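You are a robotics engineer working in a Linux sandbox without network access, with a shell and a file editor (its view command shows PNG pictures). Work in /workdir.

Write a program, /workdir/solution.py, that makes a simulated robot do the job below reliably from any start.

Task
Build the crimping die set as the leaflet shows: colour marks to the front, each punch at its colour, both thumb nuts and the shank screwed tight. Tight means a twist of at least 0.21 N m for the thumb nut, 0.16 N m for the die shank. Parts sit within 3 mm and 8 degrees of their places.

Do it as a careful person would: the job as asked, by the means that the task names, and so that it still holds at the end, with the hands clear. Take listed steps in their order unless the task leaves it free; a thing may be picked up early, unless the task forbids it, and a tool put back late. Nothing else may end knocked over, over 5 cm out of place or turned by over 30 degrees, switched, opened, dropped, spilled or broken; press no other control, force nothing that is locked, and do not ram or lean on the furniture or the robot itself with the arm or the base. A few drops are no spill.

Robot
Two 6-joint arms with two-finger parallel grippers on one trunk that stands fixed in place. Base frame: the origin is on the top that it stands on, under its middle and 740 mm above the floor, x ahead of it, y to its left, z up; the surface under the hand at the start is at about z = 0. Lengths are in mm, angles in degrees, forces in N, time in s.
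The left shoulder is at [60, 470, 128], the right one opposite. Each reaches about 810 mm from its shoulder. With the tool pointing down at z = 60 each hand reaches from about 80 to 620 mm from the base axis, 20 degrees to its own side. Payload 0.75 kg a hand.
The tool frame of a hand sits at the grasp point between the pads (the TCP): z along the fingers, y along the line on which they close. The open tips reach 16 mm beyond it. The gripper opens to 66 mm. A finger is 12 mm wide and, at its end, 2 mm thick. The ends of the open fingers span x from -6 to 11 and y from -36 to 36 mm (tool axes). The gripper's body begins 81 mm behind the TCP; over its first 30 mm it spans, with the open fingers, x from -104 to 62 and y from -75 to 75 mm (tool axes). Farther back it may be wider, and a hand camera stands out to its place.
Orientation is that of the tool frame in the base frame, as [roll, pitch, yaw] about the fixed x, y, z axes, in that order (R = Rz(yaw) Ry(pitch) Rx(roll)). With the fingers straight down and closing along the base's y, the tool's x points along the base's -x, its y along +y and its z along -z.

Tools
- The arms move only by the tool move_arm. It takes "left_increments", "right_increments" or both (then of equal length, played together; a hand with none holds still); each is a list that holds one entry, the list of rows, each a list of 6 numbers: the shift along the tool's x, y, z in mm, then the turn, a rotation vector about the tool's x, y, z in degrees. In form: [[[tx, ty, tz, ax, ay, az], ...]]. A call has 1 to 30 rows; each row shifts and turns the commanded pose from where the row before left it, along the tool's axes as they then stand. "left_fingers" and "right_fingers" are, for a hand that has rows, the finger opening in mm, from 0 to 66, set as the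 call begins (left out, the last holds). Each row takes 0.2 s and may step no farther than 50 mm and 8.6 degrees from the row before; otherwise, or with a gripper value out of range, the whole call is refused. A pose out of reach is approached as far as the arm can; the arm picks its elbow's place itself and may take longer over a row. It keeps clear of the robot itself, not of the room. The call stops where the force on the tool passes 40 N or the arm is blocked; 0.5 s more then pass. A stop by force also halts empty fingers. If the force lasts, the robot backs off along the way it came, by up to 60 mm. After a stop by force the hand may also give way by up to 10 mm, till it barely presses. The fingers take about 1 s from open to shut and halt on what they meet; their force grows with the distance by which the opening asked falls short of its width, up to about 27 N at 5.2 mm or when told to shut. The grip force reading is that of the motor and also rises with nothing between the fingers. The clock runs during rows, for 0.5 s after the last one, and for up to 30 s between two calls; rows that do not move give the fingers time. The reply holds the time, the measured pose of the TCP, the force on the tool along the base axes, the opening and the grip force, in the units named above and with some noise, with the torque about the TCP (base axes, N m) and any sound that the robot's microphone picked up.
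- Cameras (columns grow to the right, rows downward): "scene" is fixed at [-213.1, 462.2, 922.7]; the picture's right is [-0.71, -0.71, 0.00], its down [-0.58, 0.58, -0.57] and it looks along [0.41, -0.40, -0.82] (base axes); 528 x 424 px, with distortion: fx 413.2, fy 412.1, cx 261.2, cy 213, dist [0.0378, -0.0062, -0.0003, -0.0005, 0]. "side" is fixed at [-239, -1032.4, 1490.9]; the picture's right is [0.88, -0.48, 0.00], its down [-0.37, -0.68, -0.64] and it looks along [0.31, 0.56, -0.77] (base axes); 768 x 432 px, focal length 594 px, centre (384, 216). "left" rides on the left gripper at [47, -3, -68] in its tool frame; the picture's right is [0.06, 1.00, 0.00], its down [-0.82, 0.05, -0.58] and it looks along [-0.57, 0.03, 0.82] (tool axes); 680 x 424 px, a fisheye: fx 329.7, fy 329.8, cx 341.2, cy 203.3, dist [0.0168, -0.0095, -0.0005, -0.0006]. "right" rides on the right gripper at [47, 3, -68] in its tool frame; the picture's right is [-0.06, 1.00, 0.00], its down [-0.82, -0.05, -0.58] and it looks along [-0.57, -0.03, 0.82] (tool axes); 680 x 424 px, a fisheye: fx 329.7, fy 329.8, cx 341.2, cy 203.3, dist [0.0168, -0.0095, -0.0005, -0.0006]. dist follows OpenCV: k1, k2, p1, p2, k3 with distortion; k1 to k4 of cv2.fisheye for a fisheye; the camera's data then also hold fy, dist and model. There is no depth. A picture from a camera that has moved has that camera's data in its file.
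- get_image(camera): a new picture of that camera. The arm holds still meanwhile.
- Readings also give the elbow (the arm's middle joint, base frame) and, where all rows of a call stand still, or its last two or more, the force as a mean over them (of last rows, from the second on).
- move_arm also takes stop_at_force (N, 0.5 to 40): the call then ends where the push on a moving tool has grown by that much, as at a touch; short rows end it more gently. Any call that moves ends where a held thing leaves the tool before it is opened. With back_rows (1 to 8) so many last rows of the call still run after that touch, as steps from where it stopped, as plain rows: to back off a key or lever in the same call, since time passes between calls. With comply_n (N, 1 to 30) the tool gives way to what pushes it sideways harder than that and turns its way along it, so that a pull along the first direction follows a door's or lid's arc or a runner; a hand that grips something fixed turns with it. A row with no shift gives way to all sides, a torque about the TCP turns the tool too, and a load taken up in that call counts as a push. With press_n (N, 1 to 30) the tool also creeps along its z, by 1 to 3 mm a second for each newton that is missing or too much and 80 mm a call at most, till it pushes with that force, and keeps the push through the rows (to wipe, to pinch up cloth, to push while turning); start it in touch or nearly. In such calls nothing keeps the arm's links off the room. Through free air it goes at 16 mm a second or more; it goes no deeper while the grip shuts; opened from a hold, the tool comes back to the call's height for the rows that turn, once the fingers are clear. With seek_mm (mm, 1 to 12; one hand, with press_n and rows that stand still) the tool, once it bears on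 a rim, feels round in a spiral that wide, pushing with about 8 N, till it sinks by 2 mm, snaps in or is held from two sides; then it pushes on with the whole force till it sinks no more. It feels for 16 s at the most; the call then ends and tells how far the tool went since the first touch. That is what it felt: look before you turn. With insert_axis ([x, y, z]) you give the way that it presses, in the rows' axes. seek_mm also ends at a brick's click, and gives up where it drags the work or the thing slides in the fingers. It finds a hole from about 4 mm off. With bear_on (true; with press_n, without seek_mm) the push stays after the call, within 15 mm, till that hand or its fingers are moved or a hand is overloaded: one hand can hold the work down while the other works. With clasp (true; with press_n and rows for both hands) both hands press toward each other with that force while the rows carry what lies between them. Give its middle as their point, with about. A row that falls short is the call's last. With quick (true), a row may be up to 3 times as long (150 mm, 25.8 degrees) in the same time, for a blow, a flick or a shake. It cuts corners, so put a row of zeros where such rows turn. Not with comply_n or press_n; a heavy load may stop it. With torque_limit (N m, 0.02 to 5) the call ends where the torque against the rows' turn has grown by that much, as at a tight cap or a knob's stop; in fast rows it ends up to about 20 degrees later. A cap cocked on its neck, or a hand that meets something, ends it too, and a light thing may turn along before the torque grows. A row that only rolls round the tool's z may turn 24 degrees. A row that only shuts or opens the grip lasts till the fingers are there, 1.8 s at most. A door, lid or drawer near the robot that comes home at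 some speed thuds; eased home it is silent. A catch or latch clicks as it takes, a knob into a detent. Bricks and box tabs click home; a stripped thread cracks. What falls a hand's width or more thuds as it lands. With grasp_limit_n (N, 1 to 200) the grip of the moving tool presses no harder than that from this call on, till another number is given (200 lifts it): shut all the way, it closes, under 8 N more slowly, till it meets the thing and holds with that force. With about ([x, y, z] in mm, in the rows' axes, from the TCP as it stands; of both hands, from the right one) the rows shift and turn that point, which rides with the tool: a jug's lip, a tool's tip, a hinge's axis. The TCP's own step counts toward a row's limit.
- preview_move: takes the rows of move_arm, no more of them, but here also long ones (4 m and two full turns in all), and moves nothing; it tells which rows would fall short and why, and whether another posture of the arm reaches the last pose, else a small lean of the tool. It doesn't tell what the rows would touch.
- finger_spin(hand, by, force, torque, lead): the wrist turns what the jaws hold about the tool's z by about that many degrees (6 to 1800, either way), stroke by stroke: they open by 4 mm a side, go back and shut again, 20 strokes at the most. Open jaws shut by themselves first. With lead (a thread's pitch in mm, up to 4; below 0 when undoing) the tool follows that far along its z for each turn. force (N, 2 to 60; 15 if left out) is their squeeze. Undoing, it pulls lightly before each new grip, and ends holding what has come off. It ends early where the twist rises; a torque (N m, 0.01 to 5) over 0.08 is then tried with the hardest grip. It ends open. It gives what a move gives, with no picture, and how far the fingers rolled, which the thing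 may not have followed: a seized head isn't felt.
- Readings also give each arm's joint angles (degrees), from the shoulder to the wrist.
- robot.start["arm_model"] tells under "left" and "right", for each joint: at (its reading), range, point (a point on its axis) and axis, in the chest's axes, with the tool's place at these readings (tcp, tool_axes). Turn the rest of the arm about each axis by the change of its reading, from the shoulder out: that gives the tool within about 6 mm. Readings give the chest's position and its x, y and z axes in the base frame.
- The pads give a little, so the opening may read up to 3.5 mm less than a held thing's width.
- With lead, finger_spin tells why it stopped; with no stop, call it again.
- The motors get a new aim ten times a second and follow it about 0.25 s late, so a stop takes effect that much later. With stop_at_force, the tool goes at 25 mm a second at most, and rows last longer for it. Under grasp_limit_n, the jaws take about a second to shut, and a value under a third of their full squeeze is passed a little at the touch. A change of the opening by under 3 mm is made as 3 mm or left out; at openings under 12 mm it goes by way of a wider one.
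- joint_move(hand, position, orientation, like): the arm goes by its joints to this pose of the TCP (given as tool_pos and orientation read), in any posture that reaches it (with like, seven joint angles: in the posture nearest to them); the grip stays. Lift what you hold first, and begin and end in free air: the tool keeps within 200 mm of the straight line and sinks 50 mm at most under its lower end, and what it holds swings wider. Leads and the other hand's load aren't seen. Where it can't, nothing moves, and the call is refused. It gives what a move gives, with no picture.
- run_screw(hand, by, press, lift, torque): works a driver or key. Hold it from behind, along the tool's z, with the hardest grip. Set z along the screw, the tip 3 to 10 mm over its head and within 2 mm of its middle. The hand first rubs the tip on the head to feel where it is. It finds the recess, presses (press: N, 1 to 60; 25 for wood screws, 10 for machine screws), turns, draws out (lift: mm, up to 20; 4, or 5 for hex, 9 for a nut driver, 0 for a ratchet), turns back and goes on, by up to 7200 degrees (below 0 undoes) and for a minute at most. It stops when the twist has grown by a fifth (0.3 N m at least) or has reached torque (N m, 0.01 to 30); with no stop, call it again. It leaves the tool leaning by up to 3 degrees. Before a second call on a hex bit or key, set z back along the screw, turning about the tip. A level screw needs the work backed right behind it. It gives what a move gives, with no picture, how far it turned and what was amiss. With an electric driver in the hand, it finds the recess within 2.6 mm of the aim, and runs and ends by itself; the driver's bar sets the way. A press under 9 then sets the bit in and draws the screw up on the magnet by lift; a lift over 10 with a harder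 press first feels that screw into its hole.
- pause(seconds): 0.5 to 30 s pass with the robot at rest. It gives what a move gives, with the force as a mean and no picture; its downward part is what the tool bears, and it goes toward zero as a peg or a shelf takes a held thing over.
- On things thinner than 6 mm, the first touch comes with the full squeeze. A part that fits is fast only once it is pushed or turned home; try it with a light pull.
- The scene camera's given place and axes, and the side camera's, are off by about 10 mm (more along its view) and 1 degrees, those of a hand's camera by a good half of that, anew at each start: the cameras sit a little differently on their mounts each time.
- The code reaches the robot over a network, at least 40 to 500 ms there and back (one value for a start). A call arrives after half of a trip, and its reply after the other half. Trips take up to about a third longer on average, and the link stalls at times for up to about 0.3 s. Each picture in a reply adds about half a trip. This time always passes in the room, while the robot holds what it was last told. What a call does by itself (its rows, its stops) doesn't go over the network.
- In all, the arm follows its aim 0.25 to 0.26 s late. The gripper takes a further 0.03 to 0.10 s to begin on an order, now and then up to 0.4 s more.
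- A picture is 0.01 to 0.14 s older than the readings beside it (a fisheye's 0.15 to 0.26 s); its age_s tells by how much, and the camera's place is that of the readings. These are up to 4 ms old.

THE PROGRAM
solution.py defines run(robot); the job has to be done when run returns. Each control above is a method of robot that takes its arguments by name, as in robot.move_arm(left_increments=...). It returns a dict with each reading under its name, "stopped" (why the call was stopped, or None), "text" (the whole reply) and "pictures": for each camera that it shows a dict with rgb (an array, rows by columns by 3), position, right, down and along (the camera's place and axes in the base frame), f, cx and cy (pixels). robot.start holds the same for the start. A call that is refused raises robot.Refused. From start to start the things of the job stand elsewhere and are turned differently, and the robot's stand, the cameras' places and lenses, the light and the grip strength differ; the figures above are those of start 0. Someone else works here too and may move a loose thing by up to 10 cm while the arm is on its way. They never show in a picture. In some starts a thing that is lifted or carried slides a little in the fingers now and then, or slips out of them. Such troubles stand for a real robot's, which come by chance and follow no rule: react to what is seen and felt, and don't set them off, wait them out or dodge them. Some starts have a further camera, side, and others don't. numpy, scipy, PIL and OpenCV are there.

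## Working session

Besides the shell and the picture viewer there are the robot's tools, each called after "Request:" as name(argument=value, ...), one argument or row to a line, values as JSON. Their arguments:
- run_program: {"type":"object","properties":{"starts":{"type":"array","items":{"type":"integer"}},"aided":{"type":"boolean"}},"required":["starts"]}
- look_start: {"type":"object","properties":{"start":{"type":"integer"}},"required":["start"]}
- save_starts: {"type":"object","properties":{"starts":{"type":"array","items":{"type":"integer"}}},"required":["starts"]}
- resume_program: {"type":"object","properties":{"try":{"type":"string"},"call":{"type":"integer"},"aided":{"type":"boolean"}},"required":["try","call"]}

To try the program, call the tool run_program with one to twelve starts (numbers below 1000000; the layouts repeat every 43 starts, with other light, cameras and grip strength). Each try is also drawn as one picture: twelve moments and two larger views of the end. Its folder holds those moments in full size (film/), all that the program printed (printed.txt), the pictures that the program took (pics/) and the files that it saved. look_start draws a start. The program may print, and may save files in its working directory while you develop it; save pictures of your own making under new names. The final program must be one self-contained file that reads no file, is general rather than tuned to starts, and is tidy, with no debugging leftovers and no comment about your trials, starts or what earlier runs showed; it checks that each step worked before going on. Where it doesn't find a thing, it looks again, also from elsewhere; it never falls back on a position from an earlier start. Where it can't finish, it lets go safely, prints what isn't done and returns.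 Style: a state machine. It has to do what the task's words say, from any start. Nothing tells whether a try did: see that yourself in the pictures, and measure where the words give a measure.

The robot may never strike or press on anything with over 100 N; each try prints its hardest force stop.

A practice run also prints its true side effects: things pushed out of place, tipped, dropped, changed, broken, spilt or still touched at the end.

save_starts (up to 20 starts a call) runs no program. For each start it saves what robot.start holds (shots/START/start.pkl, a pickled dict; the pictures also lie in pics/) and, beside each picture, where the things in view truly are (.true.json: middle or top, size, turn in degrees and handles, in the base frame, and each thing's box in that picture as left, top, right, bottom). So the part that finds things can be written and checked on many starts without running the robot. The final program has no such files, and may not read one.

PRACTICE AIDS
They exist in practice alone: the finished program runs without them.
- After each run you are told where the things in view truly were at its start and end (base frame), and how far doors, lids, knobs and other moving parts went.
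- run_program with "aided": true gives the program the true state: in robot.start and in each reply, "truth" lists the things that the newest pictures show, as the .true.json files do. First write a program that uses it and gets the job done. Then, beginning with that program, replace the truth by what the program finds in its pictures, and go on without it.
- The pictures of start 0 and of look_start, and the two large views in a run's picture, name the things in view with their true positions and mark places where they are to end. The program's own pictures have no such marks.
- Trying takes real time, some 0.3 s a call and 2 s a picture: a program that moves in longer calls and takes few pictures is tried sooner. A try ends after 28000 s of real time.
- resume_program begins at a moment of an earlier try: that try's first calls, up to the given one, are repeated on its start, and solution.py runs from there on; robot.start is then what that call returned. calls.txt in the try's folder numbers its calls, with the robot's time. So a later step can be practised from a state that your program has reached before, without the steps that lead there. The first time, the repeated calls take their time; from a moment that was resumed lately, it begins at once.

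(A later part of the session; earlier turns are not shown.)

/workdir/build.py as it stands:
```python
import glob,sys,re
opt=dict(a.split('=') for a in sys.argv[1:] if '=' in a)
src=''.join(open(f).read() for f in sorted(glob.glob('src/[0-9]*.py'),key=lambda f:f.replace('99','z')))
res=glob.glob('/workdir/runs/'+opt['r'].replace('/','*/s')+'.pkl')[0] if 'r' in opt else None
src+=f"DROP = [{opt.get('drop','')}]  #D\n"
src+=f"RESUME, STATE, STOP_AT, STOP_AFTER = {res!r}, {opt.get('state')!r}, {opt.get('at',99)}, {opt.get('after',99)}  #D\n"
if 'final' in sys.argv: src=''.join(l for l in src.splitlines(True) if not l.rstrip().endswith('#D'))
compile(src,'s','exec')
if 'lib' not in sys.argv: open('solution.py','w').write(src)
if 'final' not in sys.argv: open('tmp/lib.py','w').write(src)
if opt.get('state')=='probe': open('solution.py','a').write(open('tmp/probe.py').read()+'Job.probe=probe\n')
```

```bash
cd /workdir && cat src/7_plan.py src/5_arm.py
```

```text
# ---------------------------------------------------------------- choosing arm, grasp and way

HOVER = 55.0            # over a grasp, where the part is looked at
ENTRY_HOVER = 14.0      # over the height at which a part starts to engage
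RELAY_COST = 10.0
FITTING_LEANS, CARRYING_LEANS, TURNING_LEANS = (0, 10, -10, 18, 25), (0, 12, -12, 24, -24, 34, 42), (-38, -34, 52, 56)
NEXT_REST = {"lying": "upright", "on end": "upright", "on its side": "on end"}


@dataclass
class Move:
    """One pick and place. grasp is the tool's pose in the part's frame; target the part's pose at the end."""
    arm: Arm
    grasp: np.ndarray
    target: np.ndarray
    cost: float
    rest: Rest = None       # how it will lie on the table; None if it goes to its seat
    place: np.ndarray = None


def cheapest(moves):
    return min((move for move in moves if move), key=lambda move: move.cost, default=None)


def any_move(_, relays=3):
    """Stands in for moves that are not planned yet."""
    return Move(None, None, None, relays * RELAY_COST)


def spans(part, grasp):
    """The part's width between the pads, and the opening with which the fingers come down around it."""
    width = 2 * part.kind.shape.moved(inverse(grasp)).half_width(PAD)
    return width, min(OPEN, width + part.leeway)


def strain(q):
    """How awkward a posture is for careful work."""
    stretched, flat_wrist, near_limit = max(0, 45 - q[2]) / 12, max(0, 35 - q[4]) / 15, max(0, 14 - joint_room(q)) / 7
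    return stretched ** 2 + flat_wrist ** 2 + near_limit ** 2 + (q[5] / 140) ** 2


class Planner:
    """Plans the next move of one part among the things on the bench."""

    def __init__(self, arms, bench, part, step, refused, ignored=()):
        self.arms, self.bench, self.part, self.kind, self.step, self.refused = arms, bench, part, part.kind, step, refused
        self.obstacles = bench.obstacles(part, *ignored)
        self.seat = bench.shoe @ step.seat

    def best_tool(self, arm, tools, cloud, hover, least):
        """Cost and index of the best of these tool poses, each reached straight down from hover above it."""
        ranked = []
        for index, tool in enumerate(tools):
            postures = [arm.joints_for(shift(z=z) @ tool) for z in (0, hover)]
            refused = any(abs(postures - q).max(1).min() < 9 for side, q in self.refused if side == arm.side)
            if min(map(joint_room, postures)) > 1 and not refused:
                ranked.append((max(map(strain, postures)), index))
        best = np.inf, None
        for cost, index in sorted(ranked):
            if cost >= best[0]:
                break
            points = apply(tools[index], cloud)
            if points[:, 2].min() < 1 or points[cloud[:, 2] < -30, 2].min() < 9:
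                continue
            space = min(self.obstacles.clearance(points[cloud[:, 2] < limit] + (0, 0, z), 18) for z, limit in ((0, -3), (12, 20), (30, 20), (hover, 20)))
            if space > least and self.obstacles.clearance(points, 5) > 0.8:
                cramped = (max(0, 14 - space) / 4) ** 2 + ((60 - ARM_BASES.clearance(points, 60)) / 9) ** 2
                best = min(best, (cost + cramped, index))
        return best

    def picks(self, arm, part, leans, turning):
        """Grasps by which the arm can take the part, with their costs."""
        kind, placed = self.kind, shift(z=-part.place[2, 3] * (part.place[2, 3] < 4)) @ part.pose
        spinning = not kind.period and abs(placed[2, 2]) > 0.99
        across = placed[:3, 1] if kind.period or spinning else unit(np.cross(placed[:3, 2], (0, 0, 1)))
        across = across if abs(across[2]) < 0.7 else placed[:3, 2]
        for lean, closing in product(leans, (across, -across)[:2 - spinning]):
            back, tool = unit(np.cross((0, 0, 1), closing)), np.eye(4)
            tool[:3, :3] = np.column_stack([back, closing, np.cross(back, closing)]) @ rotation((0, -lean, 0))
            if part.rest.name == "upright":
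                tool[:3, 3] = apply(placed, (0, 0, kind.pinch)) - tool[:3, :3] @ (TIP * (not self.step.torque, 1, 1) - (0, 0, abs(lean) / 14))
                tool[2, 3] += max(0, placed[2, 3] + max(1.5, kind.pinch - 1.5) - apply(tool, shut_gripper_cloud())[:, 2].min())
            else:
                ahead = back * np.sign(lean) * (turning and not spinning and abs(lean) > 30)
                middle = apply(placed, (0, 0, kind.height / 2))
                reach = np.vstack(part.shape.corners) - middle
                point = middle + ahead * max(0, (reach @ ahead).max() - (4 if kind in PUNCHES else 8)) + (0, 0, max(0, reach[:, 2].max() - 14))
                tool[:3, 3] = point - tool[:3, :3] @ (TIP - (0, 0, 4))
            grasp = inverse(placed) @ tool
            turns = [about_z(angle) for angle in range(0, 360 if spinning else 1, 15)]
            cost, index = self.best_tool(arm, [placed @ turn @ grasp for turn in turns], gripper_cloud(spans(self.part, grasp)[1]), HOVER, 4)
            if index is not None:
                yield cost, turns[index] @ grasp, lean

    def seating(self, arm, grasp):
        """Cost and pose of the best way to hold the part in its seat with this grasp."""
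        targets = [self.seat @ about_z(angle) for angle in range(0, 360, self.kind.period or 15)]
        cloud = gripper_cloud(min(OPEN, spans(self.part, grasp)[0] + 8))
        cost, index = self.best_tool(arm, [shift(z=self.step.drop) @ target @ grasp for target in targets], cloud, self.step.entry + ENTRY_HOVER, 2.5)
        return cost, None if index is None else targets[index]

    def direct(self, part):
        """The best move that takes the part straight to its seat. Only a punch may be turned upright on the way."""
        punch, turning = self.kind in PUNCHES, part.rest.name != "upright"
        if turning and not (punch and part.rest.name == "lying"):
            return None
        leans = TURNING_LEANS if turning else (0,) if self.step.torque else FITTING_LEANS + (33, 42) * punch
        best = None
        for lean, arm in product(leans, self.arms):
            leaning = 0 if turning else (lean / 10) ** 2
            if best is None or leaning < best.cost:
                for cost, grasp, _ in self.picks(arm, part, [lean], turning):
                    seating, target = self.seating(arm, grasp)
                    if target is not None:
                        best = cheapest([best, Move(arm, grasp, target, 0.5 * cost + seating + leaning)])
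        return best

    def spots(self, rest, arms):
        """Free places on the table for the part, those handiest for the arms first."""
        def far(spot):
            return sum((max(0, abs(norm(spot - SHOULDER[arm.side][:2]) - 360) - 50) / 50) ** 2 for arm in arms) + norm(spot - self.seat[:2, 3]) / 400

        (x0, y0, _), (x1, y1, _) = rest.shape.bounds[:, 0].min(0) - 6, rest.shape.bounds[:, 1].max(0) + 6
        footprint = np.array(list(product(np.arange(x0, x1 + 8, 8), np.arange(y0, y1 + 8, 8), [8])))
        for spot in sorted(np.array(list(product(range(40, 520, 22), range(-440, 441, 22))), float), key=far):
            places = [on_table(*spot, yaw) for yaw in range(0, 360, 30)]
            if self.obstacles.clearance(np.array([[*spot, 8]])) > 30:
                places = [place for place in places if self.bench.is_bare(apply(place, footprint)).all()
                          and self.obstacles.clearance(apply(place, footprint)) > 16]
                if places:
                    yield places

    def ways(self, rest, grasp):
        """The part's poses, in the frame of this rest, that the grasp can set down from above with the fingers level."""
        kind = self.kind
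        spin = about_z(0 if kind.period else np.degrees(np.arctan2(grasp[0, 1], grasp[1, 1])))
        ends = [np.eye(4), about_y(180) @ shift(z=-kind.height)][:1 + kind.reversible]
        ways = [rest.part @ end @ about_z(turn) @ spin for end, turn in product(ends, (0,) if kind.period == 360 else (0, 180))]
        return [way for way in ways if (way @ grasp)[2, 2] < -0.5 and abs((way @ grasp)[2, 1]) < 0.1]

    def picks_toward(self, part, rest):
        """Arms and grasps by which the part can be taken up to be set down in this way."""
        turning = rest is not part.rest
        leans = TURNING_LEANS if turning else CARRYING_LEANS if rest.name == "upright" else (0, 12, -12)
        leans = CARRYING_LEANS + TURNING_LEANS if part.rest.name == "askew" else leans
        return [(arm, cost + (not turning) * (lean / 18) ** 2, grasp) for arm in self.arms
                for cost, grasp, lean in self.picks(arm, part, leans, turning) if self.ways(rest, grasp)]

    def via_table(self, part, rest, then):
        """The best move that sets the part down to lie in this way; then gives the move that would follow."""
        picks = self.picks_toward(part, rest)
        return self.placing(picks, rest, rest is not part.rest, then) if picks else None

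    def placing(self, picks, rest, turning, then):
        kind = self.kind
        fitter = min(self.arms, key=lambda arm: norm(self.seat[:2, 3] - SHOULDER[arm.side][:2]))
        carrier = min(picks, key=lambda pick: pick[1])[0]
        alike = not kind.period and rest.name != "lying"
        moves = []
        for places, _ in zip(self.spots(rest, [carrier] if turning else [carrier, fitter]), range(40)):
            for group in [places] if alike else [[place] for place in places]:
                move = cheapest(self.setting(*pick, rest, group) for pick in picks)
                following = move and then(Part(kind, rest, move.place))
                if following:
                    move.cost += RELAY_COST + following.cost
                    moves.append(move)
            if len(moves) >= 5:
                break
        return cheapest(moves)

    def setting(self, arm, cost, grasp, rest, places):
        """The best move that sets the part down at one of the places with this grasp."""
        options = [(place, place @ way) for place, way in product(places, self.ways(rest, grasp))]
        cloud = gripper_cloud(spans(self.part, grasp)[1])
        placing, index = self.best_tool(arm, [target @ grasp for _, target in options], cloud, HOVER, 6)
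        return None if index is None else Move(arm, grasp, options[index][1], 0.5 * (cost + placing), rest, options[index][0])

    def next_rest(self, part):
        name = NEXT_REST.get(part.rest.name, "on end" if self.kind.period else "lying")
        return next((rest for rest in self.kind.rests if rest.name == name), None)

    def onward(self, later):
        """What follows once the part lies like this; None if it could not be taken from there."""
        if later.rest.name == "upright" or self.kind in PUNCHES:
            ready = self.direct(later)
        else:
            ready = self.next_rest(later) and self.picks_toward(later, self.next_rest(later)) and any_move(later)
        return ready or (self.picks_toward(later, later.rest) and any_move(later, 4))

    def turn_over(self, part):
        """A move that brings a part a quarter turn nearer to standing."""
        rest = self.next_rest(part)
        return rest and self.via_table(part, rest, self.onward)

    def put_down(self, arm, grasp):
        """A move that sets the held part down in any way that its grasp allows."""
        moves = (self.placing([(arm, 0, grasp)], rest, rest.name != "upright", any_move) for rest in self.kind.table_rests)
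        return next((move for move in moves if move), None)

    def put_aside(self, blocked):
        """A move that takes the part away from one that it blocks."""
        rest = self.part.rest if self.part.rest in self.kind.table_rests else self.kind.table_rests[0]
        return self.via_table(self.part, rest, lambda later: apart(later.place, blocked.place) > 130 and any_move(later))

    def plan(self):
        part, direct = self.part, self.direct(self.part)
        if part.rest.name == "askew":
            return next(filter(None, (self.via_table(part, rest, self.onward) for rest in self.kind.table_rests)), None)
        if self.kind in PUNCHES:
            return direct or self.via_table(part, self.kind.table_rests[0], self.direct)
        if part.rest.name != "upright":
            return self.turn_over(part) or self.via_table(part, part.rest, self.turn_over)
        if direct and direct.cost < RELAY_COST + 2:
            return direct
        return cheapest([direct, self.via_table(part, part.rest, self.direct)])


# ---------------------------------------------------------------- the arms

class Trouble(Exception):
    """A step did not go as planned."""


FRICTION = np.array([0.26, 0.5, 0.45, 0.09, 0.1, 0.3])       # how far a joint trails its command
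JOINT_TOLERANCE = np.array([0.02, 0.025, 0.035, 0.06, 0.06, 0.15])
SOFTNESS = 0.45e-3          # of the shoulder and the elbow, in degrees per N mm
FINE_STEP = 2.3             # the shortest step that the arm follows well


class Arm:
    """One arm, its calibration, and the ways to move it. All poses taken and given are true poses."""

    def __init__(self, robot, side):
        self.robot, self.side = robot, side
        self.errors = np.zeros(15)          # joint offsets, camera mount, place of the shoulder
        self.read(robot.start)
        self.aim = self.joints              # joint angles of the commanded pose
        self.aim_known = False
        self.bias = np.zeros(6)             # what the commands need beyond sag and friction
        self.friction = FRICTION
        self.direction = np.zeros(6)        # in which each joint last turned
        self.opening = OPEN
        self.weight = 0.0                   # of what the hand holds, in N
        self.sightings = []

    def read(self, reply):
        side = self.side
        turn = Rotation.from_euler("xyz", reply[side + "_orientation"], degrees=True).as_rotvec(degrees=True)
        self.joints = backward(side, pose(reply[side + "_tool_pos"], turn))
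        self.force = np.array(reply[side + "_wrist_force"], float)
        self.torque = np.array(reply[side + "_torque"], float)
        self.gap, self.grip = reply[side + "_finger_gap"], reply[side + "_grasp_force"]
        self.text = reply.get("text", "")
        self.t = reply["t"]  #D

    def tool_at(self, joints, errors=None):
        errors = self.errors if errors is None else errors
        return shift(*errors[12:]) @ forward(self.side, joints + errors[:6])

    def joints_for(self, tool):
        return backward(self.side, shift(*-self.errors[12:]) @ tool) - self.errors[:6]

    def room(self, tool):
        return joint_room(self.joints_for(tool))

    @property
    def tool(self):
        return self.tool_at(self.joints)

    @property
    def mount(self):
        return MOUNTS[self.side] @ untwist(self.errors[6:12])

    def sag(self, joints):
        """How far the commands have to lie beyond the joints to bear the weight of the arm and its load."""
        _, q2, q3, q4, q5, _ = np.radians(joints)
        upper, fore = np.sin(q2 + 0.2), np.sin(q2 + q3)
        hand = fore * np.cos(q5) + np.cos(q2 + q3) * np.sin(q5) * np.cos(q4)
        levers = np.array([0, UPPER_ARM * upper, 0, 0, 0, 0]) + np.array([0, 1, 1, 0, 0, 0]) * (FOREARM * fore + HAND * hand)
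        own = np.array([0, -upper - 0.5 * fore, -0.62 * fore, 0.65 * np.sin(q4) * np.sin(q5) * fore, -0.45 * hand, 0])
        return own - SOFTNESS * self.weight * levers

    def look(self):
        reply = self.robot.get_image(camera=self.side)
        CALLS[0] += 1  #D
        view = View(self, reply["pictures"][self.side]["rgb"])
        view.n = len(VIEWS)  #D
        VIEWS.append(dict(side=self.side, tag="", joints=self.joints, gap=self.gap, errors=self.errors.copy(), t=self.t, truth=reply.get("truth")))  #D
        np.save(f"v{view.n:03d}.npy", view.rgb); pickle.dump((VIEWS, MOVES, FITS), open("log.pkl", "wb"))  #D
        return view

    def call(self, control, **arguments):
        CALLS[0] += 1  #D
        try:
            reply = getattr(self.robot, control)(**arguments)
        except self.robot.Refused as refusal:
            raise Trouble(f"{control} was refused: {refusal}") from refusal
        self.read(reply)
        if reply["stopped"] or "out of reach" in self.text:
            self.aim, self.aim_known = self.joints, False
            note("STOPPED", self.side, control, reply["stopped"], [l for l in self.text.split("\n") if "reach" in l])  #D
            return False
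        return True

    def send(self, aims, opening=None, rest=0, **options):
        """Runs through the joint aims, one row each if it is short enough. Tells whether the arm got through unstopped."""
        self.opening = self.opening if opening is None else float(np.clip(opening, 0, OPEN))
        path = [self.aim]
        for q in aims:
            step = twist(inverse(forward(self.side, path[-1])) @ forward(self.side, q))
            path += list(np.linspace(path[-1], q, 2 + int(max(norm(step[:3]) / 48, norm(step[3:]) / 8.3)))[1:])
        path += path[-1:] * rest
        for first in range(0, len(path) - 1, 30):
            tools = [forward(self.side, q) for q in path[first:first + 31]]
            rows = [twist(inverse(a) @ b).round(4).tolist() for a, b in zip(tools, tools[1:])]
            before = self.joints  #D
            if not self.call("move_arm", **{self.side + "_increments": [rows], self.side + "_fingers": self.opening}, **options):
                return False
            self.aim = path[first + len(rows)]
            MOVES.append((self.side, self.t, before, self.aim, self.joints, self.force, self.gap, self.grip, len(rows), self.aim_known))  #D
        return True

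    def regain_aim(self):
        """Commands a pose outright, so that the commanded pose is known again. Only in free air."""
        aim = self.joints + self.sag(self.joints)
        tool = forward(self.side, aim)
        self.aim_known = self.call(
            "joint_move", hand=self.side, position=tool[:3, 3].tolist(),
            orientation=Rotation.from_matrix(tool[:3, :3]).as_euler("xyz", degrees=True).tolist(),
            like=np.insert(aim * JOINT_SIGNS[self.side], 2, 0).tolist())
        self.aim = aim if self.aim_known else self.joints

    def sweep(self, path, opening=None, speed=1.0):
        """Moves through free air along straight lines in joint space, starting and ending gently."""
        fine, start = [self.aim], self.joints
        for q in path:
            fine += list(np.linspace(fine[-1], q + self.sag(q), 13)[1:])
        tools = [forward(self.side, q) for q in fine]
        steps = np.array([twist(inverse(a) @ b) for a, b in zip(tools, tools[1:])])
        length = np.r_[0, np.cumsum(np.maximum(norm(steps[:, :3], 1) / (44 * speed), norm(steps[:, 3:], 1) / 7.6) + 1e-6)]
        pace = np.r_[0.3, 0.7, np.ones(max(0, int(np.ceil(length[-1] - 2)))), 0.7, 0.3]
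        marks = np.cumsum(pace) / pace.sum() * length[-1]
        aims = np.array([np.interp(marks, length, column) for column in np.transpose(fine)]).T
        directions = np.clip(4 * np.diff([start, *aims], axis=0), -1, 1)
        if not self.send(aims + self.friction * directions, opening, rest=1):
            raise Trouble(f"the {self.side} arm was stopped on its way")
        self.bias, self.direction = 0.5 * np.clip(path[-1] - self.joints, -0.6, 0.6), np.zeros(6)

    def nudge(self, goal, opening=None):
        """One straight move toward the goal that allows for the joints' friction, and learns from what is still missing."""
        start, end = self.tool, self.joints_for(goal)
        way = twist(inverse(start) @ goal)
        rows = 1 + int(np.ceil(max(norm(way[:3]) / 12, norm(way[3:]) / 3.5)))
        direction = np.sign(end - self.joints) * (abs(end - self.joints) > JOINT_TOLERANCE)
        path = [self.joints_for(start @ untwist(way * (1 - left ** 2))) for left in np.linspace(1, 0, rows + 1)[1:]]
        aims = [np.where(direction != 0, q + self.sag(q) + self.bias + direction * self.friction, self.aim) for q in path]
        if not self.send(aims, opening):
            raise Trouble(f"the {self.side} arm was stopped")
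        self.learn(end, direction)

    def learn(self, end, direction):
        missing, turned = abs(direction) * (end - self.joints), direction * self.direction < 0
        if abs(self.force[2] + self.weight) < 5:
            self.friction = np.clip(self.friction + 0.15 * turned * direction * missing, 0.4 * FRICTION, 2 * FRICTION)
        self.bias = np.clip(self.bias + (0.75 - 0.15 * turned) * missing, -3, 3)
        self.direction = np.where(direction != 0, direction, self.direction)

    def glide(self, aside, down):
        """A short step down that leaves the commanded orientation alone; the arm follows it more truly than any other.

        Of the shift aside, it makes as much as it can without a shoulder or an elbow turning back.
        """
        straight, wanted = (self.joints_for(shift(*part, -down) @ self.tool) - self.joints for part in ((0, 0), aside))
        share = min([1.0] + [0.85 * a / (a - b) for a, b in zip(straight[1:3], wanted[1:3]) if a * b < 0.15 * a * a])
        outward = rotation((0, 0, self.joints[0]))[:2, 0]
        way = np.sign(wanted[0]) * (abs(wanted[0]) > JOINT_TOLERANCE[0])
        end, start = self.joints + wanted, forward(self.side, self.aim)
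        swing = end[0] + self.bias[0] + way * self.friction[0] - self.aim[0] if way else 0.0
        wrist = start[:3, 3] - HAND * start[:3, 2] - SHOULDER[self.side]
        step = np.r_[max(share, 0.5) * (aside @ outward) * outward, -down] + rotation((0, 0, swing)) @ wrist - wrist
        parts = [1 - FINE_STEP / down, 1] if down > 2 * FINE_STEP else [1]
        if not self.send([backward(self.side, shift(*part * step) @ start) for part in parts]):
            raise Trouble(f"the {self.side} arm was stopped")
        self.learn(end, np.array([way, 0, 0, 0, 0, 0]))
        self.direction[1:3] = np.sign(straight[1:3])
        self.bias[1:3] = (self.aim - self.joints - self.sag(self.joints) - self.direction * self.friction)[1:3]

    def step_to(self, goal, points, opening=None):
        """Brings the points of the tool to where the goal puts them: by gliding, if that is enough."""
        off = np.atleast_2d(apply(goal, points) - apply(self.tool, points))
        x, y, z = middle = off.mean(0)
        onward = np.sign(self.joints_for(shift(z=-1) @ self.tool) - self.joints)[1:3] @ self.direction[1:3] == 2
        turned = norm(twist(inverse(self.tool) @ goal)[3:]) > 1.2 or norm((off - middle)[:, :2], 1).max() > 0.45
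        if onward and not turned and z < -1 and np.hypot(x, y) < 3 and opening in (None, self.opening):
            self.glide(middle[:2], max(-z, FINE_STEP))
            self.how = "g"  #D
        else:
            self.nudge(goal, opening)
            self.how = "n"  #D

    def miss(self, goal, points=TIP):
        """How far points of the tool are from where the goal would put them: sideways at the most, and over it."""
        off = np.atleast_2d(apply(self.tool, points) - apply(goal, points))
        return norm(off[:, :2], 1).max(), off[:, 2].mean()

    def close_in(self, goal, points=TIP, tolerance=1.0, opening=None):
        """Comes down to the goal through free air in short steps; starts over if the points end outside the tolerance."""
        trace = []  #D
        for attempt in range(3):
            if attempt:
                self.nudge(shift(z=5.5 * FINE_STEP) @ goal)
            for height in FINE_STEP * np.array([4, 3, 2, 1, 0]):
                if height < self.miss(goal, points)[1] - 1.3 and (height in (0, 2 * FINE_STEP) or tolerance < 1.2):
                    self.step_to(shift(z=height) @ goal, points, opening)
                    trace.append(self.how + "%.1f/%.1f" % self.miss(goal, points))  #D
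            if self.miss(goal, points)[0] < tolerance * (1 + attempt / 2):
                break
        note("   close", *trace)  #D

    def lower(self, goal, steps, force=8.0, points=TIP, guided=-np.inf):
        """Goes down the goal's vertical until it is there or bears on something; gives the height that is left.

        steps gives the step for a height. Below the height guided, the tool keeps to the line that it is led along.
        """
        free, bias, stalls = [], self.bias.copy(), 0
        trace = []  #D
        while (left := self.miss(goal, points)[1]) > 1:
            step = min(steps(left), left)
            self.step_to(shift(z=-step) @ self.tool if left < guided else shift(z=left - step) @ goal, points)
            gone = left - self.miss(goal, points)[1]
            push = self.force[2] + self.weight - np.clip(np.median(free[-4:] or [1]), 0, 3)
            trace.append(self.how + "%.1f/%.1f" % self.miss(goal, points) + f":{self.force[2]:.0f}")  #D
            if gone > 0.6 * step and push < force:
                free.append(self.force[2] + self.weight)
                bias, stalls = self.bias.copy(), 0
            else:
                stalls += 1
                if push > 2 * force or (gone < 0.5 * step and push > force) or stalls > 6:
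                    break
        note("   lower", *trace)  #D
        self.bias = bias
        return self.miss(goal, points)[1]

    def rise(self, height, step=100.0):
        """Goes straight up, correcting after each step."""
        start = self.tool
        for z in np.linspace(0, height, int(np.ceil(height / step)) + 1)[1:]:
            goal = shift(z=z) @ start
            if self.room(goal) > -2:
                self.nudge(goal)

    def set_fingers(self, opening):
        self.send([], opening, rest=4)

    def relax(self):
        """Takes back whatever the command lies beyond the arm's place, so that nothing springs when the fingers open."""
        tool, push = forward(self.side, self.joints), self.force + (0, 0, self.weight)
        levers = np.array([forward(self.side, self.joints + 0.01 * axis)[:3, 3] - tool[:3, 3] for axis in np.eye(6)[:3]]) / np.radians(0.01)
        neutral = self.joints + self.sag(self.joints)
        if self.aim_known:
            self.bias[:3] = np.clip(self.aim[:3] + SOFTNESS * levers @ push - neutral[:3], -0.7, 0.7)
        self.send([neutral + self.bias * (1, 1, 1, 0, 0, 0)])
        self.direction = np.zeros(6)

    def roll(self, to, down=0.0, opening=None, **options):
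        """Turns the last joint to this angle while sinking a little. Tells whether it got there unstopped."""
        aim = self.aim + self.joints_for(shift(z=-down) @ self.tool) - self.joints
        rows = 1 + int(abs(to - self.aim[5]) / 8)
        return self.send(np.linspace(self.aim, np.r_[aim[:5], to], rows + 1)[1:], opening, rest=1, **options)

    def seek(self):
        """Lets the robot feel for the hole, straight down."""
        self.relax()
        self.send([], rest=2, press_n=10, seek_mm=3, insert_axis=(-self.tool[2, :3]).round(4).tolist())
        self.aim, self.aim_known = self.joints + self.sag(self.joints), False

    def note_sighting(self, view, thing, fit):
        """Keeps a fit of the shoe or the fingers for the calibration."""
        doubt = np.linalg.inv(fit.information + 1e-4 * np.eye(6)) + np.diag(np.square([0.25] * 3 + [0.1] * 3))
        self.sightings.append((thing, view.joints, inverse(view.camera) @ fit.pose, np.linalg.cholesky(np.linalg.inv(doubt)).T))

    def misfit(self, errors, shoe):
        mount = MOUNTS[self.side] @ untwist(errors[6:12])
        expected = np.array([1, 0.5, 0.5, 5, 5, 5, 8, 8, 8, 0.7, 0.7, 0.7, 10, 10, 10])
        terms = [errors / expected]
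        for thing, joints, seen, weight in self.sightings:
            frame = inverse(shoe) @ self.tool_at(joints, errors) if thing == "shoe" else np.eye(4)
            terms.append(weight @ twist(frame @ mount @ seen))
        return np.concatenate(terms)


VIEWS, MOVES, CALLS, FITS = [], [], [0], []  #D
def calibrate(arms, shoe):
    """Fits the arms' errors and the shoe's place to all sightings; gives the shoe's pose."""
    def misfit(x):
        return np.concatenate([arm.misfit(errors, on_table(*x[:3])) for arm, errors in zip(arms, x[3:].reshape(-1, 15))])

    start = np.r_[shoe[:2, 3], heading(shoe), np.concatenate([arm.errors for arm in arms])]
    best = least_squares(misfit, start, loss="soft_l1", f_scale=2, max_nfev=8).x
    for arm, errors in zip(arms, best[3:].reshape(-1, 15)):
        arm.errors = errors
    note("calib", best[:3], [len(a.sightings) for a in arms], float(np.sqrt((misfit(best) ** 2).mean())), *[a.errors for a in arms])  #D
    return on_table(*best[:3])
```

```bash
cd /workdir && python build.py && tail -3 solution.py && cp -r src tmp/src_036 && df -h . | tail -1 && du -sh runs
```

```text
    job.run(getattr(job, STATE or name))  #D
DROP = []  #D
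RESUME, STATE, STOP_AT, STOP_AFTER = None, None, 99, 99  #D
/dev/vda        252G  6.2G   75G   8% /
4.6G	runs
```

Request:
run_program(
  starts=[1,3,4,6,7,8,10,11,12,13],
  aided=true,
)

```text
start 1: the simulator could not run this start; take another

start 3: the simulator could not run this start; take another

start 4: the simulator could not run this start; take another

start 6: the simulator could not run this start; take another

start 7: the simulator could not run this start; take another

start 8: the program did not end by itself; ended at 134 s after 70 calls; force stops 0; side effects: none; picture: runs/036_start8/film.png
truly, at the start (base frame, mm): die shoe middle [226.0, -19.0, 63.0], turned 110.0 degrees; anvil middle [285.0, 245.0, 12.0], turned -138.0 degrees; strip guide middle [353.0, 416.0, 10.0], turned 0.0 degrees; stop post middle [461.0, 404.0, 20.0], turned 124.0 degrees; die spring middle [281.0, 349.0, 25.0], turned 159.0 degrees; guide bush middle [270.0, 154.0, 14.0], turned -63.0 degrees; strip guide middle [97.0, 154.0, 10.0], turned -53.0 degrees; stop post middle [137.0, 296.0, 20.0], turned -7.0 degrees; die spring middle [393.0, 337.0, 25.0], turned 110.0 degrees; guide bush middle [271.0, 427.0, 14.0], turned 1.0 degrees; punch plate middle [446.0, 129.0, 6.0], turned -119.0 degrees; wire punch middle [282.0, -286.0, 26.0], turned -61.0 degrees; sleeve punch middle [241.0, -213.0, 26.0], turned -61.0 degrees; trim punch middle [262.0, -249.0, 26.0], turned -61.0 degrees; top plate middle [424.0, -89.0, 11.0], turned 64.0 degrees; thumb nut middle [375.0, -236.0, 8.0], turned -100.0 degrees
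truly, at the end (base frame, mm): die shoe middle [226.0, -19.0, 63.0], turned 110.0 degrees; anvil middle [285.0, 245.0, 12.0], turned -138.0 degrees; strip guide middle [353.0, 416.0, 10.0], turned 0.0 degrees; stop post middle [461.0, 404.0, 20.0], turned 124.0 degrees; die spring middle [281.0, 349.0, 25.0], turned 159.0 degrees; guide bush middle [270.0, 154.0, 14.0], turned -63.0 degrees; strip guide middle [97.0, 154.0, 10.0], turned -53.0 degrees; stop post middle [137.0, 296.0, 20.0], turned -7.0 degrees; die spring middle [393.0, 337.0, 25.0], turned 110.0 degrees; guide bush middle [271.0, 427.0, 14.0], turned 1.0 degrees; punch plate middle [446.0, 129.0, 6.0], turned -119.0 degrees; wire punch middle [282.0, -286.0, 26.0], turned -61.0 degrees; sleeve punch middle [241.0, -213.0, 26.0], turned -61.0 degrees; trim punch middle [262.0, -249.0, 26.0], turned -61.0 degrees; top plate middle [424.0, -89.0, 11.0], turned 64.0 degrees; thumb nut middle [375.0, -236.0, 8.0], turned -100.0 degrees

start 10: the simulator could not run this start; take another

start 11: the program did not end by itself; ended at 124 s after 70 calls; force stops 0; side effects: none; picture: runs/036_start11/film.png
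truly, at the start (base frame, mm): die shoe middle [312.0, -67.0, 63.0], turned 87.0 degrees; anvil middle [325.0, 254.0, 12.0], turned 136.0 degrees; strip guide middle [133.0, -49.0, 10.0], turned 21.0 degrees; stop post middle [366.0, 157.0, 20.0], turned 16.0 degrees; die spring middle [548.0, 144.0, 25.0], turned -124.0 degrees; guide bush middle [350.0, 371.0, 14.0], turned 117.0 degrees; strip guide middle [315.0, 191.0, 10.0], turned -8.0 degrees; stop post middle [210.0, -117.0, 20.0], turned 54.0 degrees; die spring middle [407.0, 231.0, 25.0], turned -180.0 degrees; guide bush middle [79.0, 289.0, 14.0], turned -136.0 degrees; punch plate middle [419.0, 96.0, 6.0], turned -92.0 degrees; wire punch middle [283.0, -384.0, 26.0], turned -83.0 degrees; sleeve punch middle [272.0, -301.0, 26.0], turned -83.0 degrees; trim punch middle [278.0, -342.0, 26.0], turned -83.0 degrees; top plate middle [432.0, -230.0, 11.0], turned -77.0 degrees; thumb nut middle [240.0, -225.0, 8.0], turned -36.0 degrees
truly, at the end (base frame, mm): die shoe middle [312.0, -67.0, 63.0], turned 87.0 degrees; anvil middle [325.0, 254.0, 12.0], turned 136.0 degrees; strip guide middle [133.0, -49.0, 10.0], turned 21.0 degrees; stop post middle [366.0, 157.0, 20.0], turned 16.0 degrees; die spring middle [548.0, 144.0, 25.0], turned -124.0 degrees; guide bush middle [350.0, 371.0, 14.0], turned 117.0 degrees; strip guide middle [315.0, 191.0, 10.0], turned -8.0 degrees; stop post middle [210.0, -117.0, 20.0], turned 54.0 degrees; die spring middle [407.0, 231.0, 25.0], turned -180.0 degrees; guide bush middle [79.0, 289.0, 14.0], turned -136.0 degrees; punch plate middle [419.0, 96.0, 6.0], turned -92.0 degrees; wire punch middle [283.0, -384.0, 26.0], turned -83.0 degrees; sleeve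 punch middle [272.0, -301.0, 26.0], turned -83.0 degrees; trim punch middle [278.0, -342.0, 26.0], turned -83.0 degrees; top plate middle [432.0, -230.0, 11.0], turned -77.0 degrees; thumb nut middle [240.0, -225.0, 8.0], turned -36.0 degrees

start 12: the program ran to its end; ended at 2822 s after 1487 calls; force stops 0; side effects: none; picture: runs/036_start12/film.png
truly, at the start (base frame, mm): die shoe middle [216.0, -154.0, 63.0], turned -75.0 degrees; anvil middle [17.0, -100.0, 12.0], turned 40.0 degrees; strip guide middle [265.0, 196.0, 10.0], turned 59.0 degrees; stop post middle [314.0, 345.0, 20.0], turned 180.0 degrees; die spring middle [275.0, 110.0, 25.0], turned 24.0 degrees; guide bush middle [350.0, 229.0, 14.0], turned -15.0 degrees; strip guide middle [181.0, 155.0, 10.0], turned 174.0 degrees; stop post middle [120.0, 260.0, 20.0], turned -141.0 degrees; die spring middle [208.0, 216.0, 25.0], turned -88.0 degrees; guide bush middle [111.0, 209.0, 14.0], turned 57.0 degrees; punch plate middle [370.0, 19.0, 6.0], turned 90.0 degrees; wire punch middle [198.0, -451.0, 26.0], turned -78.0 degrees; sleeve punch middle [181.0, -368.0, 26.0], turned -78.0 degrees; trim punch middle [189.0, -410.0, 26.0], turned -78.0 degrees; top plate middle [345.0, -237.0, 11.0], turned -97.0 degrees; thumb nut middle [260.0, -313.0, 8.0], turned -85.0 degrees
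truly, at the end (base frame, mm): die shoe middle [236.0, -156.0, 63.0], turned -65.0 degrees; anvil middle [236.0, -156.0, 36.0], turned -65.0 degrees; strip guide middle [202.0, -172.0, 32.0], turned 115.0 degrees; die spring middle [205.0, -86.0, 47.0], turned 27.0 degrees; guide bush middle [204.0, -87.0, 86.0], turned -29.0 degrees; strip guide middle [270.0, -140.0, 32.0], turned 114.0 degrees; stop post middle [256.0, -199.0, 42.0], turned -174.0 degrees; die spring middle [267.0, -225.0, 47.0], turned -111.0 degrees; guide bush middle [268.0, -225.0, 86.0], turned 166.0 degrees; punch plate middle [236.0, -157.0, 83.0], turned -65.0 degrees; wire punch middle [226.0, -135.0, 77.0], turned 5.0 degrees; sleeve punch middle [236.0, -157.0, 77.0], turned 8.0 degrees; trim punch middle [247.0, -179.0, 77.0], turned 35.0 degrees; top plate middle [237.0, -156.0, 110.0], turned -65.0 degrees; thumb nut middle [268.0, -225.0, 117.0], turned -162.0 degrees; thumb nut middle [204.0, -86.0, 117.0], turned 7.0 degrees
align: the shoe is not where it was
align: the shoe is not where it was
align: the shoe is not where it was
align: the shoe is not where it was
align: the shoe is not where it was
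align: the stop post is not seen between the fingers
tighten: the fingers did not close on the thumb nut
return_to_thread: the thumb nut is not on its thread
search: the thumb nut was not found
lift: the right arm was stopped
search: the thumb nut was not found
lift: the right arm was stopped
search: the thumb nut was not found
lift: the right arm was stopped
Not done: thumb nut, shank

start 13: the program ran to its end; ended at 458 s after 195 calls; force stops 0; side effects: none; picture: runs/036_start13/film.png
truly, at the start (base frame, mm): die shoe middle [238.0, -50.0, 63.0], turned -90.0 degrees; anvil middle [95.0, 59.0, 12.0], turned -72.0 degrees; strip guide middle [381.0, -24.0, 10.0], turned -141.0 degrees; stop post middle [388.0, 315.0, 20.0], turned -168.0 degrees; die spring middle [209.0, 227.0, 25.0], turned -68.0 degrees; guide bush middle [545.0, 260.0, 14.0], turned -19.0 degrees; strip guide middle [236.0, 384.0, 10.0], turned 34.0 degrees; stop post middle [145.0, -90.0, 20.0], turned 161.0 degrees; die spring middle [120.0, 155.0, 25.0], turned -83.0 degrees; guide bush middle [114.0, 344.0, 14.0], turned -67.0 degrees; punch plate middle [437.0, 143.0, 6.0], turned -5.0 degrees; wire punch middle [127.0, -242.0, 26.0], turned -96.0 degrees; sleeve punch middle [135.0, -158.0, 26.0], turned -96.0 degrees; trim punch middle [131.0, -200.0, 26.0], turned -96.0 degrees; top plate middle [377.0, -214.0, 11.0], turned 91.0 degrees; thumb nut middle [297.0, -250.0, 8.0], turned -81.0 degrees
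truly, at the end (base frame, mm): die shoe middle [238.0, -50.0, 63.0], turned -90.0 degrees; anvil middle [32.0, -78.0, 12.0], turned -149.0 degrees; strip guide middle [381.0, -24.0, 10.0], turned -141.0 degrees; stop post middle [388.0, 315.0, 20.0], turned -168.0 degrees; die spring middle [209.0, 227.0, 25.0], turned -68.0 degrees; guide bush middle [545.0, 260.0, 14.0], turned -19.0 degrees; strip guide middle [236.0, 384.0, 10.0], turned 34.0 degrees; stop post middle [257.0, -201.0, 20.0], turned 150.0 degrees; die spring middle [120.0, 155.0, 25.0], turned -83.0 degrees; guide bush middle [114.0, 344.0, 14.0], turned -67.0 degrees; punch plate middle [437.0, 143.0, 6.0], turned -5.0 degrees; wire punch middle [127.0, -241.0, 26.0], turned -96.0 degrees; sleeve punch middle [301.0, -310.0, 7.0], turned -140.0 degrees; trim punch middle [131.0, -200.0, 26.0], turned -96.0 degrees; top plate middle [377.0, -214.0, 11.0], turned 91.0 degrees; thumb nut middle [297.0, -250.0, 8.0], turned -81.0 degrees
approach: the anvil is not where it was
choose: no way to move the anvil
choose: no way to move the anvil
choose: no way to move the anvil
choose: no way to move the anvil
choose: no way to move the anvil
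choose: no way to move the anvil
choose: no way to move the anvil
Not done: anvil, strip guide, strip guide, stop post, stop post, spring, spring, guide bush, guide bush, punch plate, red punch, yellow punch, green punch, top plate, thumb nut, thumb nut, shank
```

```bash
cd /workdir && free -m && ls runs | grep 036 && for r in 036_start8 036_start11; do ls runs/$r | grep -v '^v[0-9]' | head -20; cat runs/$r/printed.txt | tail -5; tail -3 runs/$r/notes.txt | cut -c1-200; tail -2 runs/$r/calls.txt | cut -c1-200; done; dmesg 2>/dev/null | tail -5; ps aux --sort=-rss | head -5 | cut -c1-200
```

```text
               total        used        free      shared  buff/cache   available
Mem:            3984         289        3782          13          73        3694
Swap:              0           0           0
036_start1
036_start10
036_start11
036_start12
036_start13
036_start3
036_start4
036_start6
036_start7
036_start8
calls.txt
film
film.png
log.pkl
notes.txt
pics
printed.txt
s0.pkl
solution.py
shoe 14 left 0.93 406 [-0.2 -0.4 -0.1 -0.  -0.   0. ]
calib [228.6 -17.9 110.6] [12, 11] 0.72 [ 0.2  0.  -0.3  0.7 -2.1  2.   2.6  6.5 11.4  0.1 -0.3 -0.3 -3.3 -0.5 -0.4] [ 0.4  0.  -0.2  0.   1.3  2.2  0.1  4.  -0.5  0.2  0.2  0.7  3.3  0.5  0. ]
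front [23.4 27.1 37.9 37.9 15.1 35.6 22.9 22.9  0.   0.  35.7 40.6 25.1 32.2 44.1 34.3]
69 134.0 s move_arm
70 134.2 s get_image
calls.txt
film
film.png
log.pkl
notes.txt
pics
printed.txt
s0.pkl
solution.py
shoe 14 left 0.92 372 [-1.6  0.7  0.4  0.6  0.2 -0.1]
calib [313.5 -62.8  87.2] [13, 11] 1.25 [-0.4 -0.2 -0.   3.  -0.6 -0.9 -1.9 -2.2 -1.1 -0.4 -0.   0.2  2.4 -0.4 -0. ] [ 0.   0.7  0.1  1.8  0.1  0.2 -0.7  2.3 -3.8 -0.7  0.6 -0.3 -2.4  0.4  2.6]
front [ 0.   0.  32.9 36.6 39.8 29.2  0.  28.4  0.   0.  38.9 41.  34.8 33.1 39.8 27.4]
69 124.1 s move_arm
70 124.3 s get_image
USER       PID %CPU %MEM    VSZ   RSS TTY      STAT START   TIME COMMAND
root         1  0.3  0.3  66184 13916 ?        S<Ll  2026   2:30 /process_api --firecracker-init --addr 0.0.0.0:2024 --max-ws-buffer-size 32768 --block-local-connections --log-vsock-port 5002 --contro
agent     1687  0.0  0.1   7112  4236 ?        R    11:15   0:00 ps aux --sort=-rss
agent     1689  0.0  0.0   7696  3424 ?        S    11:15   0:00 cut -c1-200
```

```bash
cd /workdir && for r in 036_start12 036_start13; do echo "#### $r"; grep -n '^TROUBLE\|^on shoe\|^identify\|^plan\|^LOST\|^STOPPED' runs/$r/notes.txt | cut -c1-210; done
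```

```text
#### 036_start12
71:plan anvil upright [  19.7 -101.6] right 15.27 upright [ 106. -154.    0.] [ 94.   14.6 115.7 -19.8  67.8 -42.4]
86:plan anvil upright [ 106. -154.] right 4.10 None [ 219.5 -155.    22. ] [ 62.4   9.  114.2   1.9  59.1 -41.4]
120:plan strip guide upright [185.1 152.2] left 9.73 None [ 255.8 -144.9   22. ] [-72.3  55.4  38.1  -0.9  68.5  -2. ]
148:plan strip guide upright [268.2 195.3] left 11.86 None [ 182.8 -164.5   22. ] [-79.7  56.   36.9   1.5  69.1  -9.8]
162:TROUBLE the shoe is not where it was
168:TROUBLE the shoe is not where it was
174:TROUBLE the shoe is not where it was
180:TROUBLE the shoe is not where it was
186:TROUBLE the shoe is not where it was
206:plan stop post upright [320.9 346. ] left 5.89 None [ 206.5 -108.4   22. ] [-76.1  47.8  48.2   0.1  74.   -5.9]
222:TROUBLE the stop post is not seen between the fingers
243:plan stop post upright [124.2 260. ] left 14.88 upright [128.   0.   0.] [-81.6  29.5  85.   -0.1  65.5 -86.2]
258:plan stop post upright [128.   0.] right 4.69 None [ 232.7 -202.1   22. ] [ 55.5   1.5 122.    1.9  58.8 131.8]
286:plan spring upright [280.1 109.5] left 4.31 None [198.9 -82.   22. ] [-76.2  40.1  61.3   0.2  68.6  -6.2]
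315:plan spring upright [212.2 215.5] left 13.13 upright [128. -22.   0.] [-82.8  33.3  77.2  -0.1  69.5  62.7]
330:plan spring upright [128. -22.] right 3.03 None [ 239.9 -228.4   22. ] [ 52.6  -1.3 124.2   1.9  59.4 -51.1]
359:plan guide bush upright [353.  231.5] left 6.22 None [198.8 -81.9  72. ] [-76.2  38.9  57.3   0.2  73.8  -6.2]
390:plan guide bush upright [115.4 208.4] left 14.96 upright [128.   0.   0.] [-81.6  30.5  85.8  -0.1  63.7 -86.2]
405:plan guide bush upright [128.   0.] right 4.77 None [ 240.  -228.6   72. ] [ 52.2  -4.3 120.6   1.9  66.   -6.5]
434:plan punch plate upright [374.1  17.5] right 2.04 None [ 219.5 -155.4   77. ] [ 62.4   4.7 110.3   1.9  67.3 -41.3]
465:plan red punch upright [ 202.4 -452.8] right 7.85 None [ 213.1 -132.2   55. ] [ 66.9  13.2  96.9  -2.   81.4 -20.8]
495:plan yellow punch upright [ 185. -370.] right 2.88 None [ 219.6 -155.8   55. ] [ 66.1   8.9 103.   -4.6  78.2 -35.9]
525:plan green punch upright [ 193.9 -411.5] right 6.98 None [ 226.  -178.5   55. ] [ 63.7   5.8 107.2  -4.9  76.9 -37.8]
555:plan top plate upright [ 348.1 -237.2] right 2.24 None [ 219.4 -155.6   99. ] [ 62.3   3.  107.9   1.9  71.4 -41.6]
586:plan thumb nut upright [ 298.7 -393.4] right 0.00 None [199.6 -82.2 109. ] [69.1 12.3 92.6  1.9 77.4 -4.7]
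637:STOPPED right move_arm stopped in row 4 (right hand): the torque grew by the amount asked; the commanded pose is now the measured one []
649:plan thumb nut upright [ 265.  -313.4] right 2.05 None [ 240.3 -229.1  109. ] [ 52.   -7.5 117.5   1.9  72.3  -6.9]
704:TROUBLE the fingers did not close on the thumb nut
709:TROUBLE the thumb nut is not on its thread
713:on shoe thumb nut [198, 199, 200, 201, 202] [('upright', 0.31, array([ 91.5,  31.2, 113.1]), array([ 0., -0.,  1.])), ('upright', 0.31, array([ 90.3,  31.7, 111.7]), array([-0.,  0.,  1.])), ('askew', 0.24,
714:TROUBLE the thumb nut was not found
718:on shoe thumb nut [224, 225, 226, 227, 228] [('upright', 0.47, array([ 81.8,  32.1, 117.3]), array([-0.,  0.,  1.])), ('upright', 0.46, array([ 82.3,  32.3, 116.4]), array([0., 0., 1.])), ('upright', 0.45, 
720:plan thumb nut upright [ 272.3 -225.7] right 0.02 None [ 239.9 -228.6  109. ] [ 52.1  -7.5 117.5   1.9  72.3  -6.7]
730:STOPPED right move_arm stopped in row 4 (right hand): the held thing left the tool; the commanded pose is now the measured one []
731:TROUBLE the right arm was stopped
733:LOST thumb nut [ 270.3 -225.9  149.4] [ 81.4  30.1 149.4]
736:on shoe thumb nut [232, 233, 234, 235, 236] [('upright', 0.33, array([ 81.6,  32.1, 117.3]), array([-0.,  0.,  1.])), ('upright', 0.33, array([ 81.5,  32.1, 117.3]), array([-0.,  0.,  1.])), ('upright', 0.3
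737:TROUBLE the thumb nut was not found
741:on shoe thumb nut [258, 259, 260, 261, 262] [('upright', 0.46, array([ 81.8,  31.9, 117.5]), array([-0.,  0.,  1.])), ('upright', 0.46, array([ 81.9,  32.1, 117.5]), array([-0.,  0.,  1.])), ('upright', 0.4
743:plan thumb nut upright [ 272.2 -225.7] right 0.01 None [ 239.9 -228.6  109. ] [ 52.1  -7.5 117.5   1.9  72.3  -6.7]
753:STOPPED right move_arm stopped in row 4 (right hand): the held thing left the tool; the commanded pose is now the measured one []
754:TROUBLE the right arm was stopped
756:LOST thumb nut [ 269.1 -225.1  149.5] [ 80.4  29.1 149.5]
759:on shoe thumb nut [266, 267, 268, 269, 270] [('askew', 0.15, array([ 91.9,  34.7, 113.8]), array([ 0.3, -0.9,  0.4])), ('askew', 0.12, array([ 95.6,  32.8, 121.7]), array([-0.2,  0.3, -0.9])), ('askew', 0.1
760:TROUBLE the thumb nut was not found
764:on shoe thumb nut [292, 293, 294, 295, 296] [('upright', 0.47, array([ 82.1,  32.2, 117.6]), array([-0.,  0.,  1.])), ('upright', 0.46, array([ 82.2,  32.2, 117.7]), array([-0.,  0.,  1.])), ('upright', 0.4
766:plan thumb nut upright [ 272.5 -226. ] right 0.01 None [ 239.9 -228.6  109. ] [ 52.1  -7.5 117.5   1.9  72.3  -6.7]
776:STOPPED right move_arm stopped in row 4 (right hand): the held thing left the tool; the commanded pose is now the measured one []
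777:TROUBLE the right arm was stopped
#### 036_start13
69:plan anvil upright [96.6 60.3] left 16.27 upright [106. -22.   0.] [-75.   30.4  88.4 -28.4  58.6  89.5]
84:plan anvil upright [106. -22.] right 4.31 None [240.2 -47.8  22. ] [ 68.   26.5  87.4  -2.4  66.4 -23.9]
87:TROUBLE the anvil is not where it was
92:identify anvil [38, 39] [('upright', 0.8), ('upright', 0.78), ('upside down', 0.61), ('on its side', 0.6), ('on its side', 0.6), ('upside down', 0.51), ('upside down', 0.37)]
95:plan stop post upright [147.8 -88.4] right 40.01 upright [ 260. -198.    0.] [ 54.8   7.9 119.2  -2.4  53.3  -7. ]
110:plan yellow punch upright [ 138.1 -155.4] right 40.51 lying [ 304.  -286.2    4. ] [   0.5    5.4  143.9   59.6   52.3 -140.6]
125:TROUBLE no way to move the anvil
128:TROUBLE no way to move the anvil
131:TROUBLE no way to move the anvil
134:TROUBLE no way to move the anvil
137:TROUBLE no way to move the anvil
140:TROUBLE no way to move the anvil
143:TROUBLE no way to move the anvil
```

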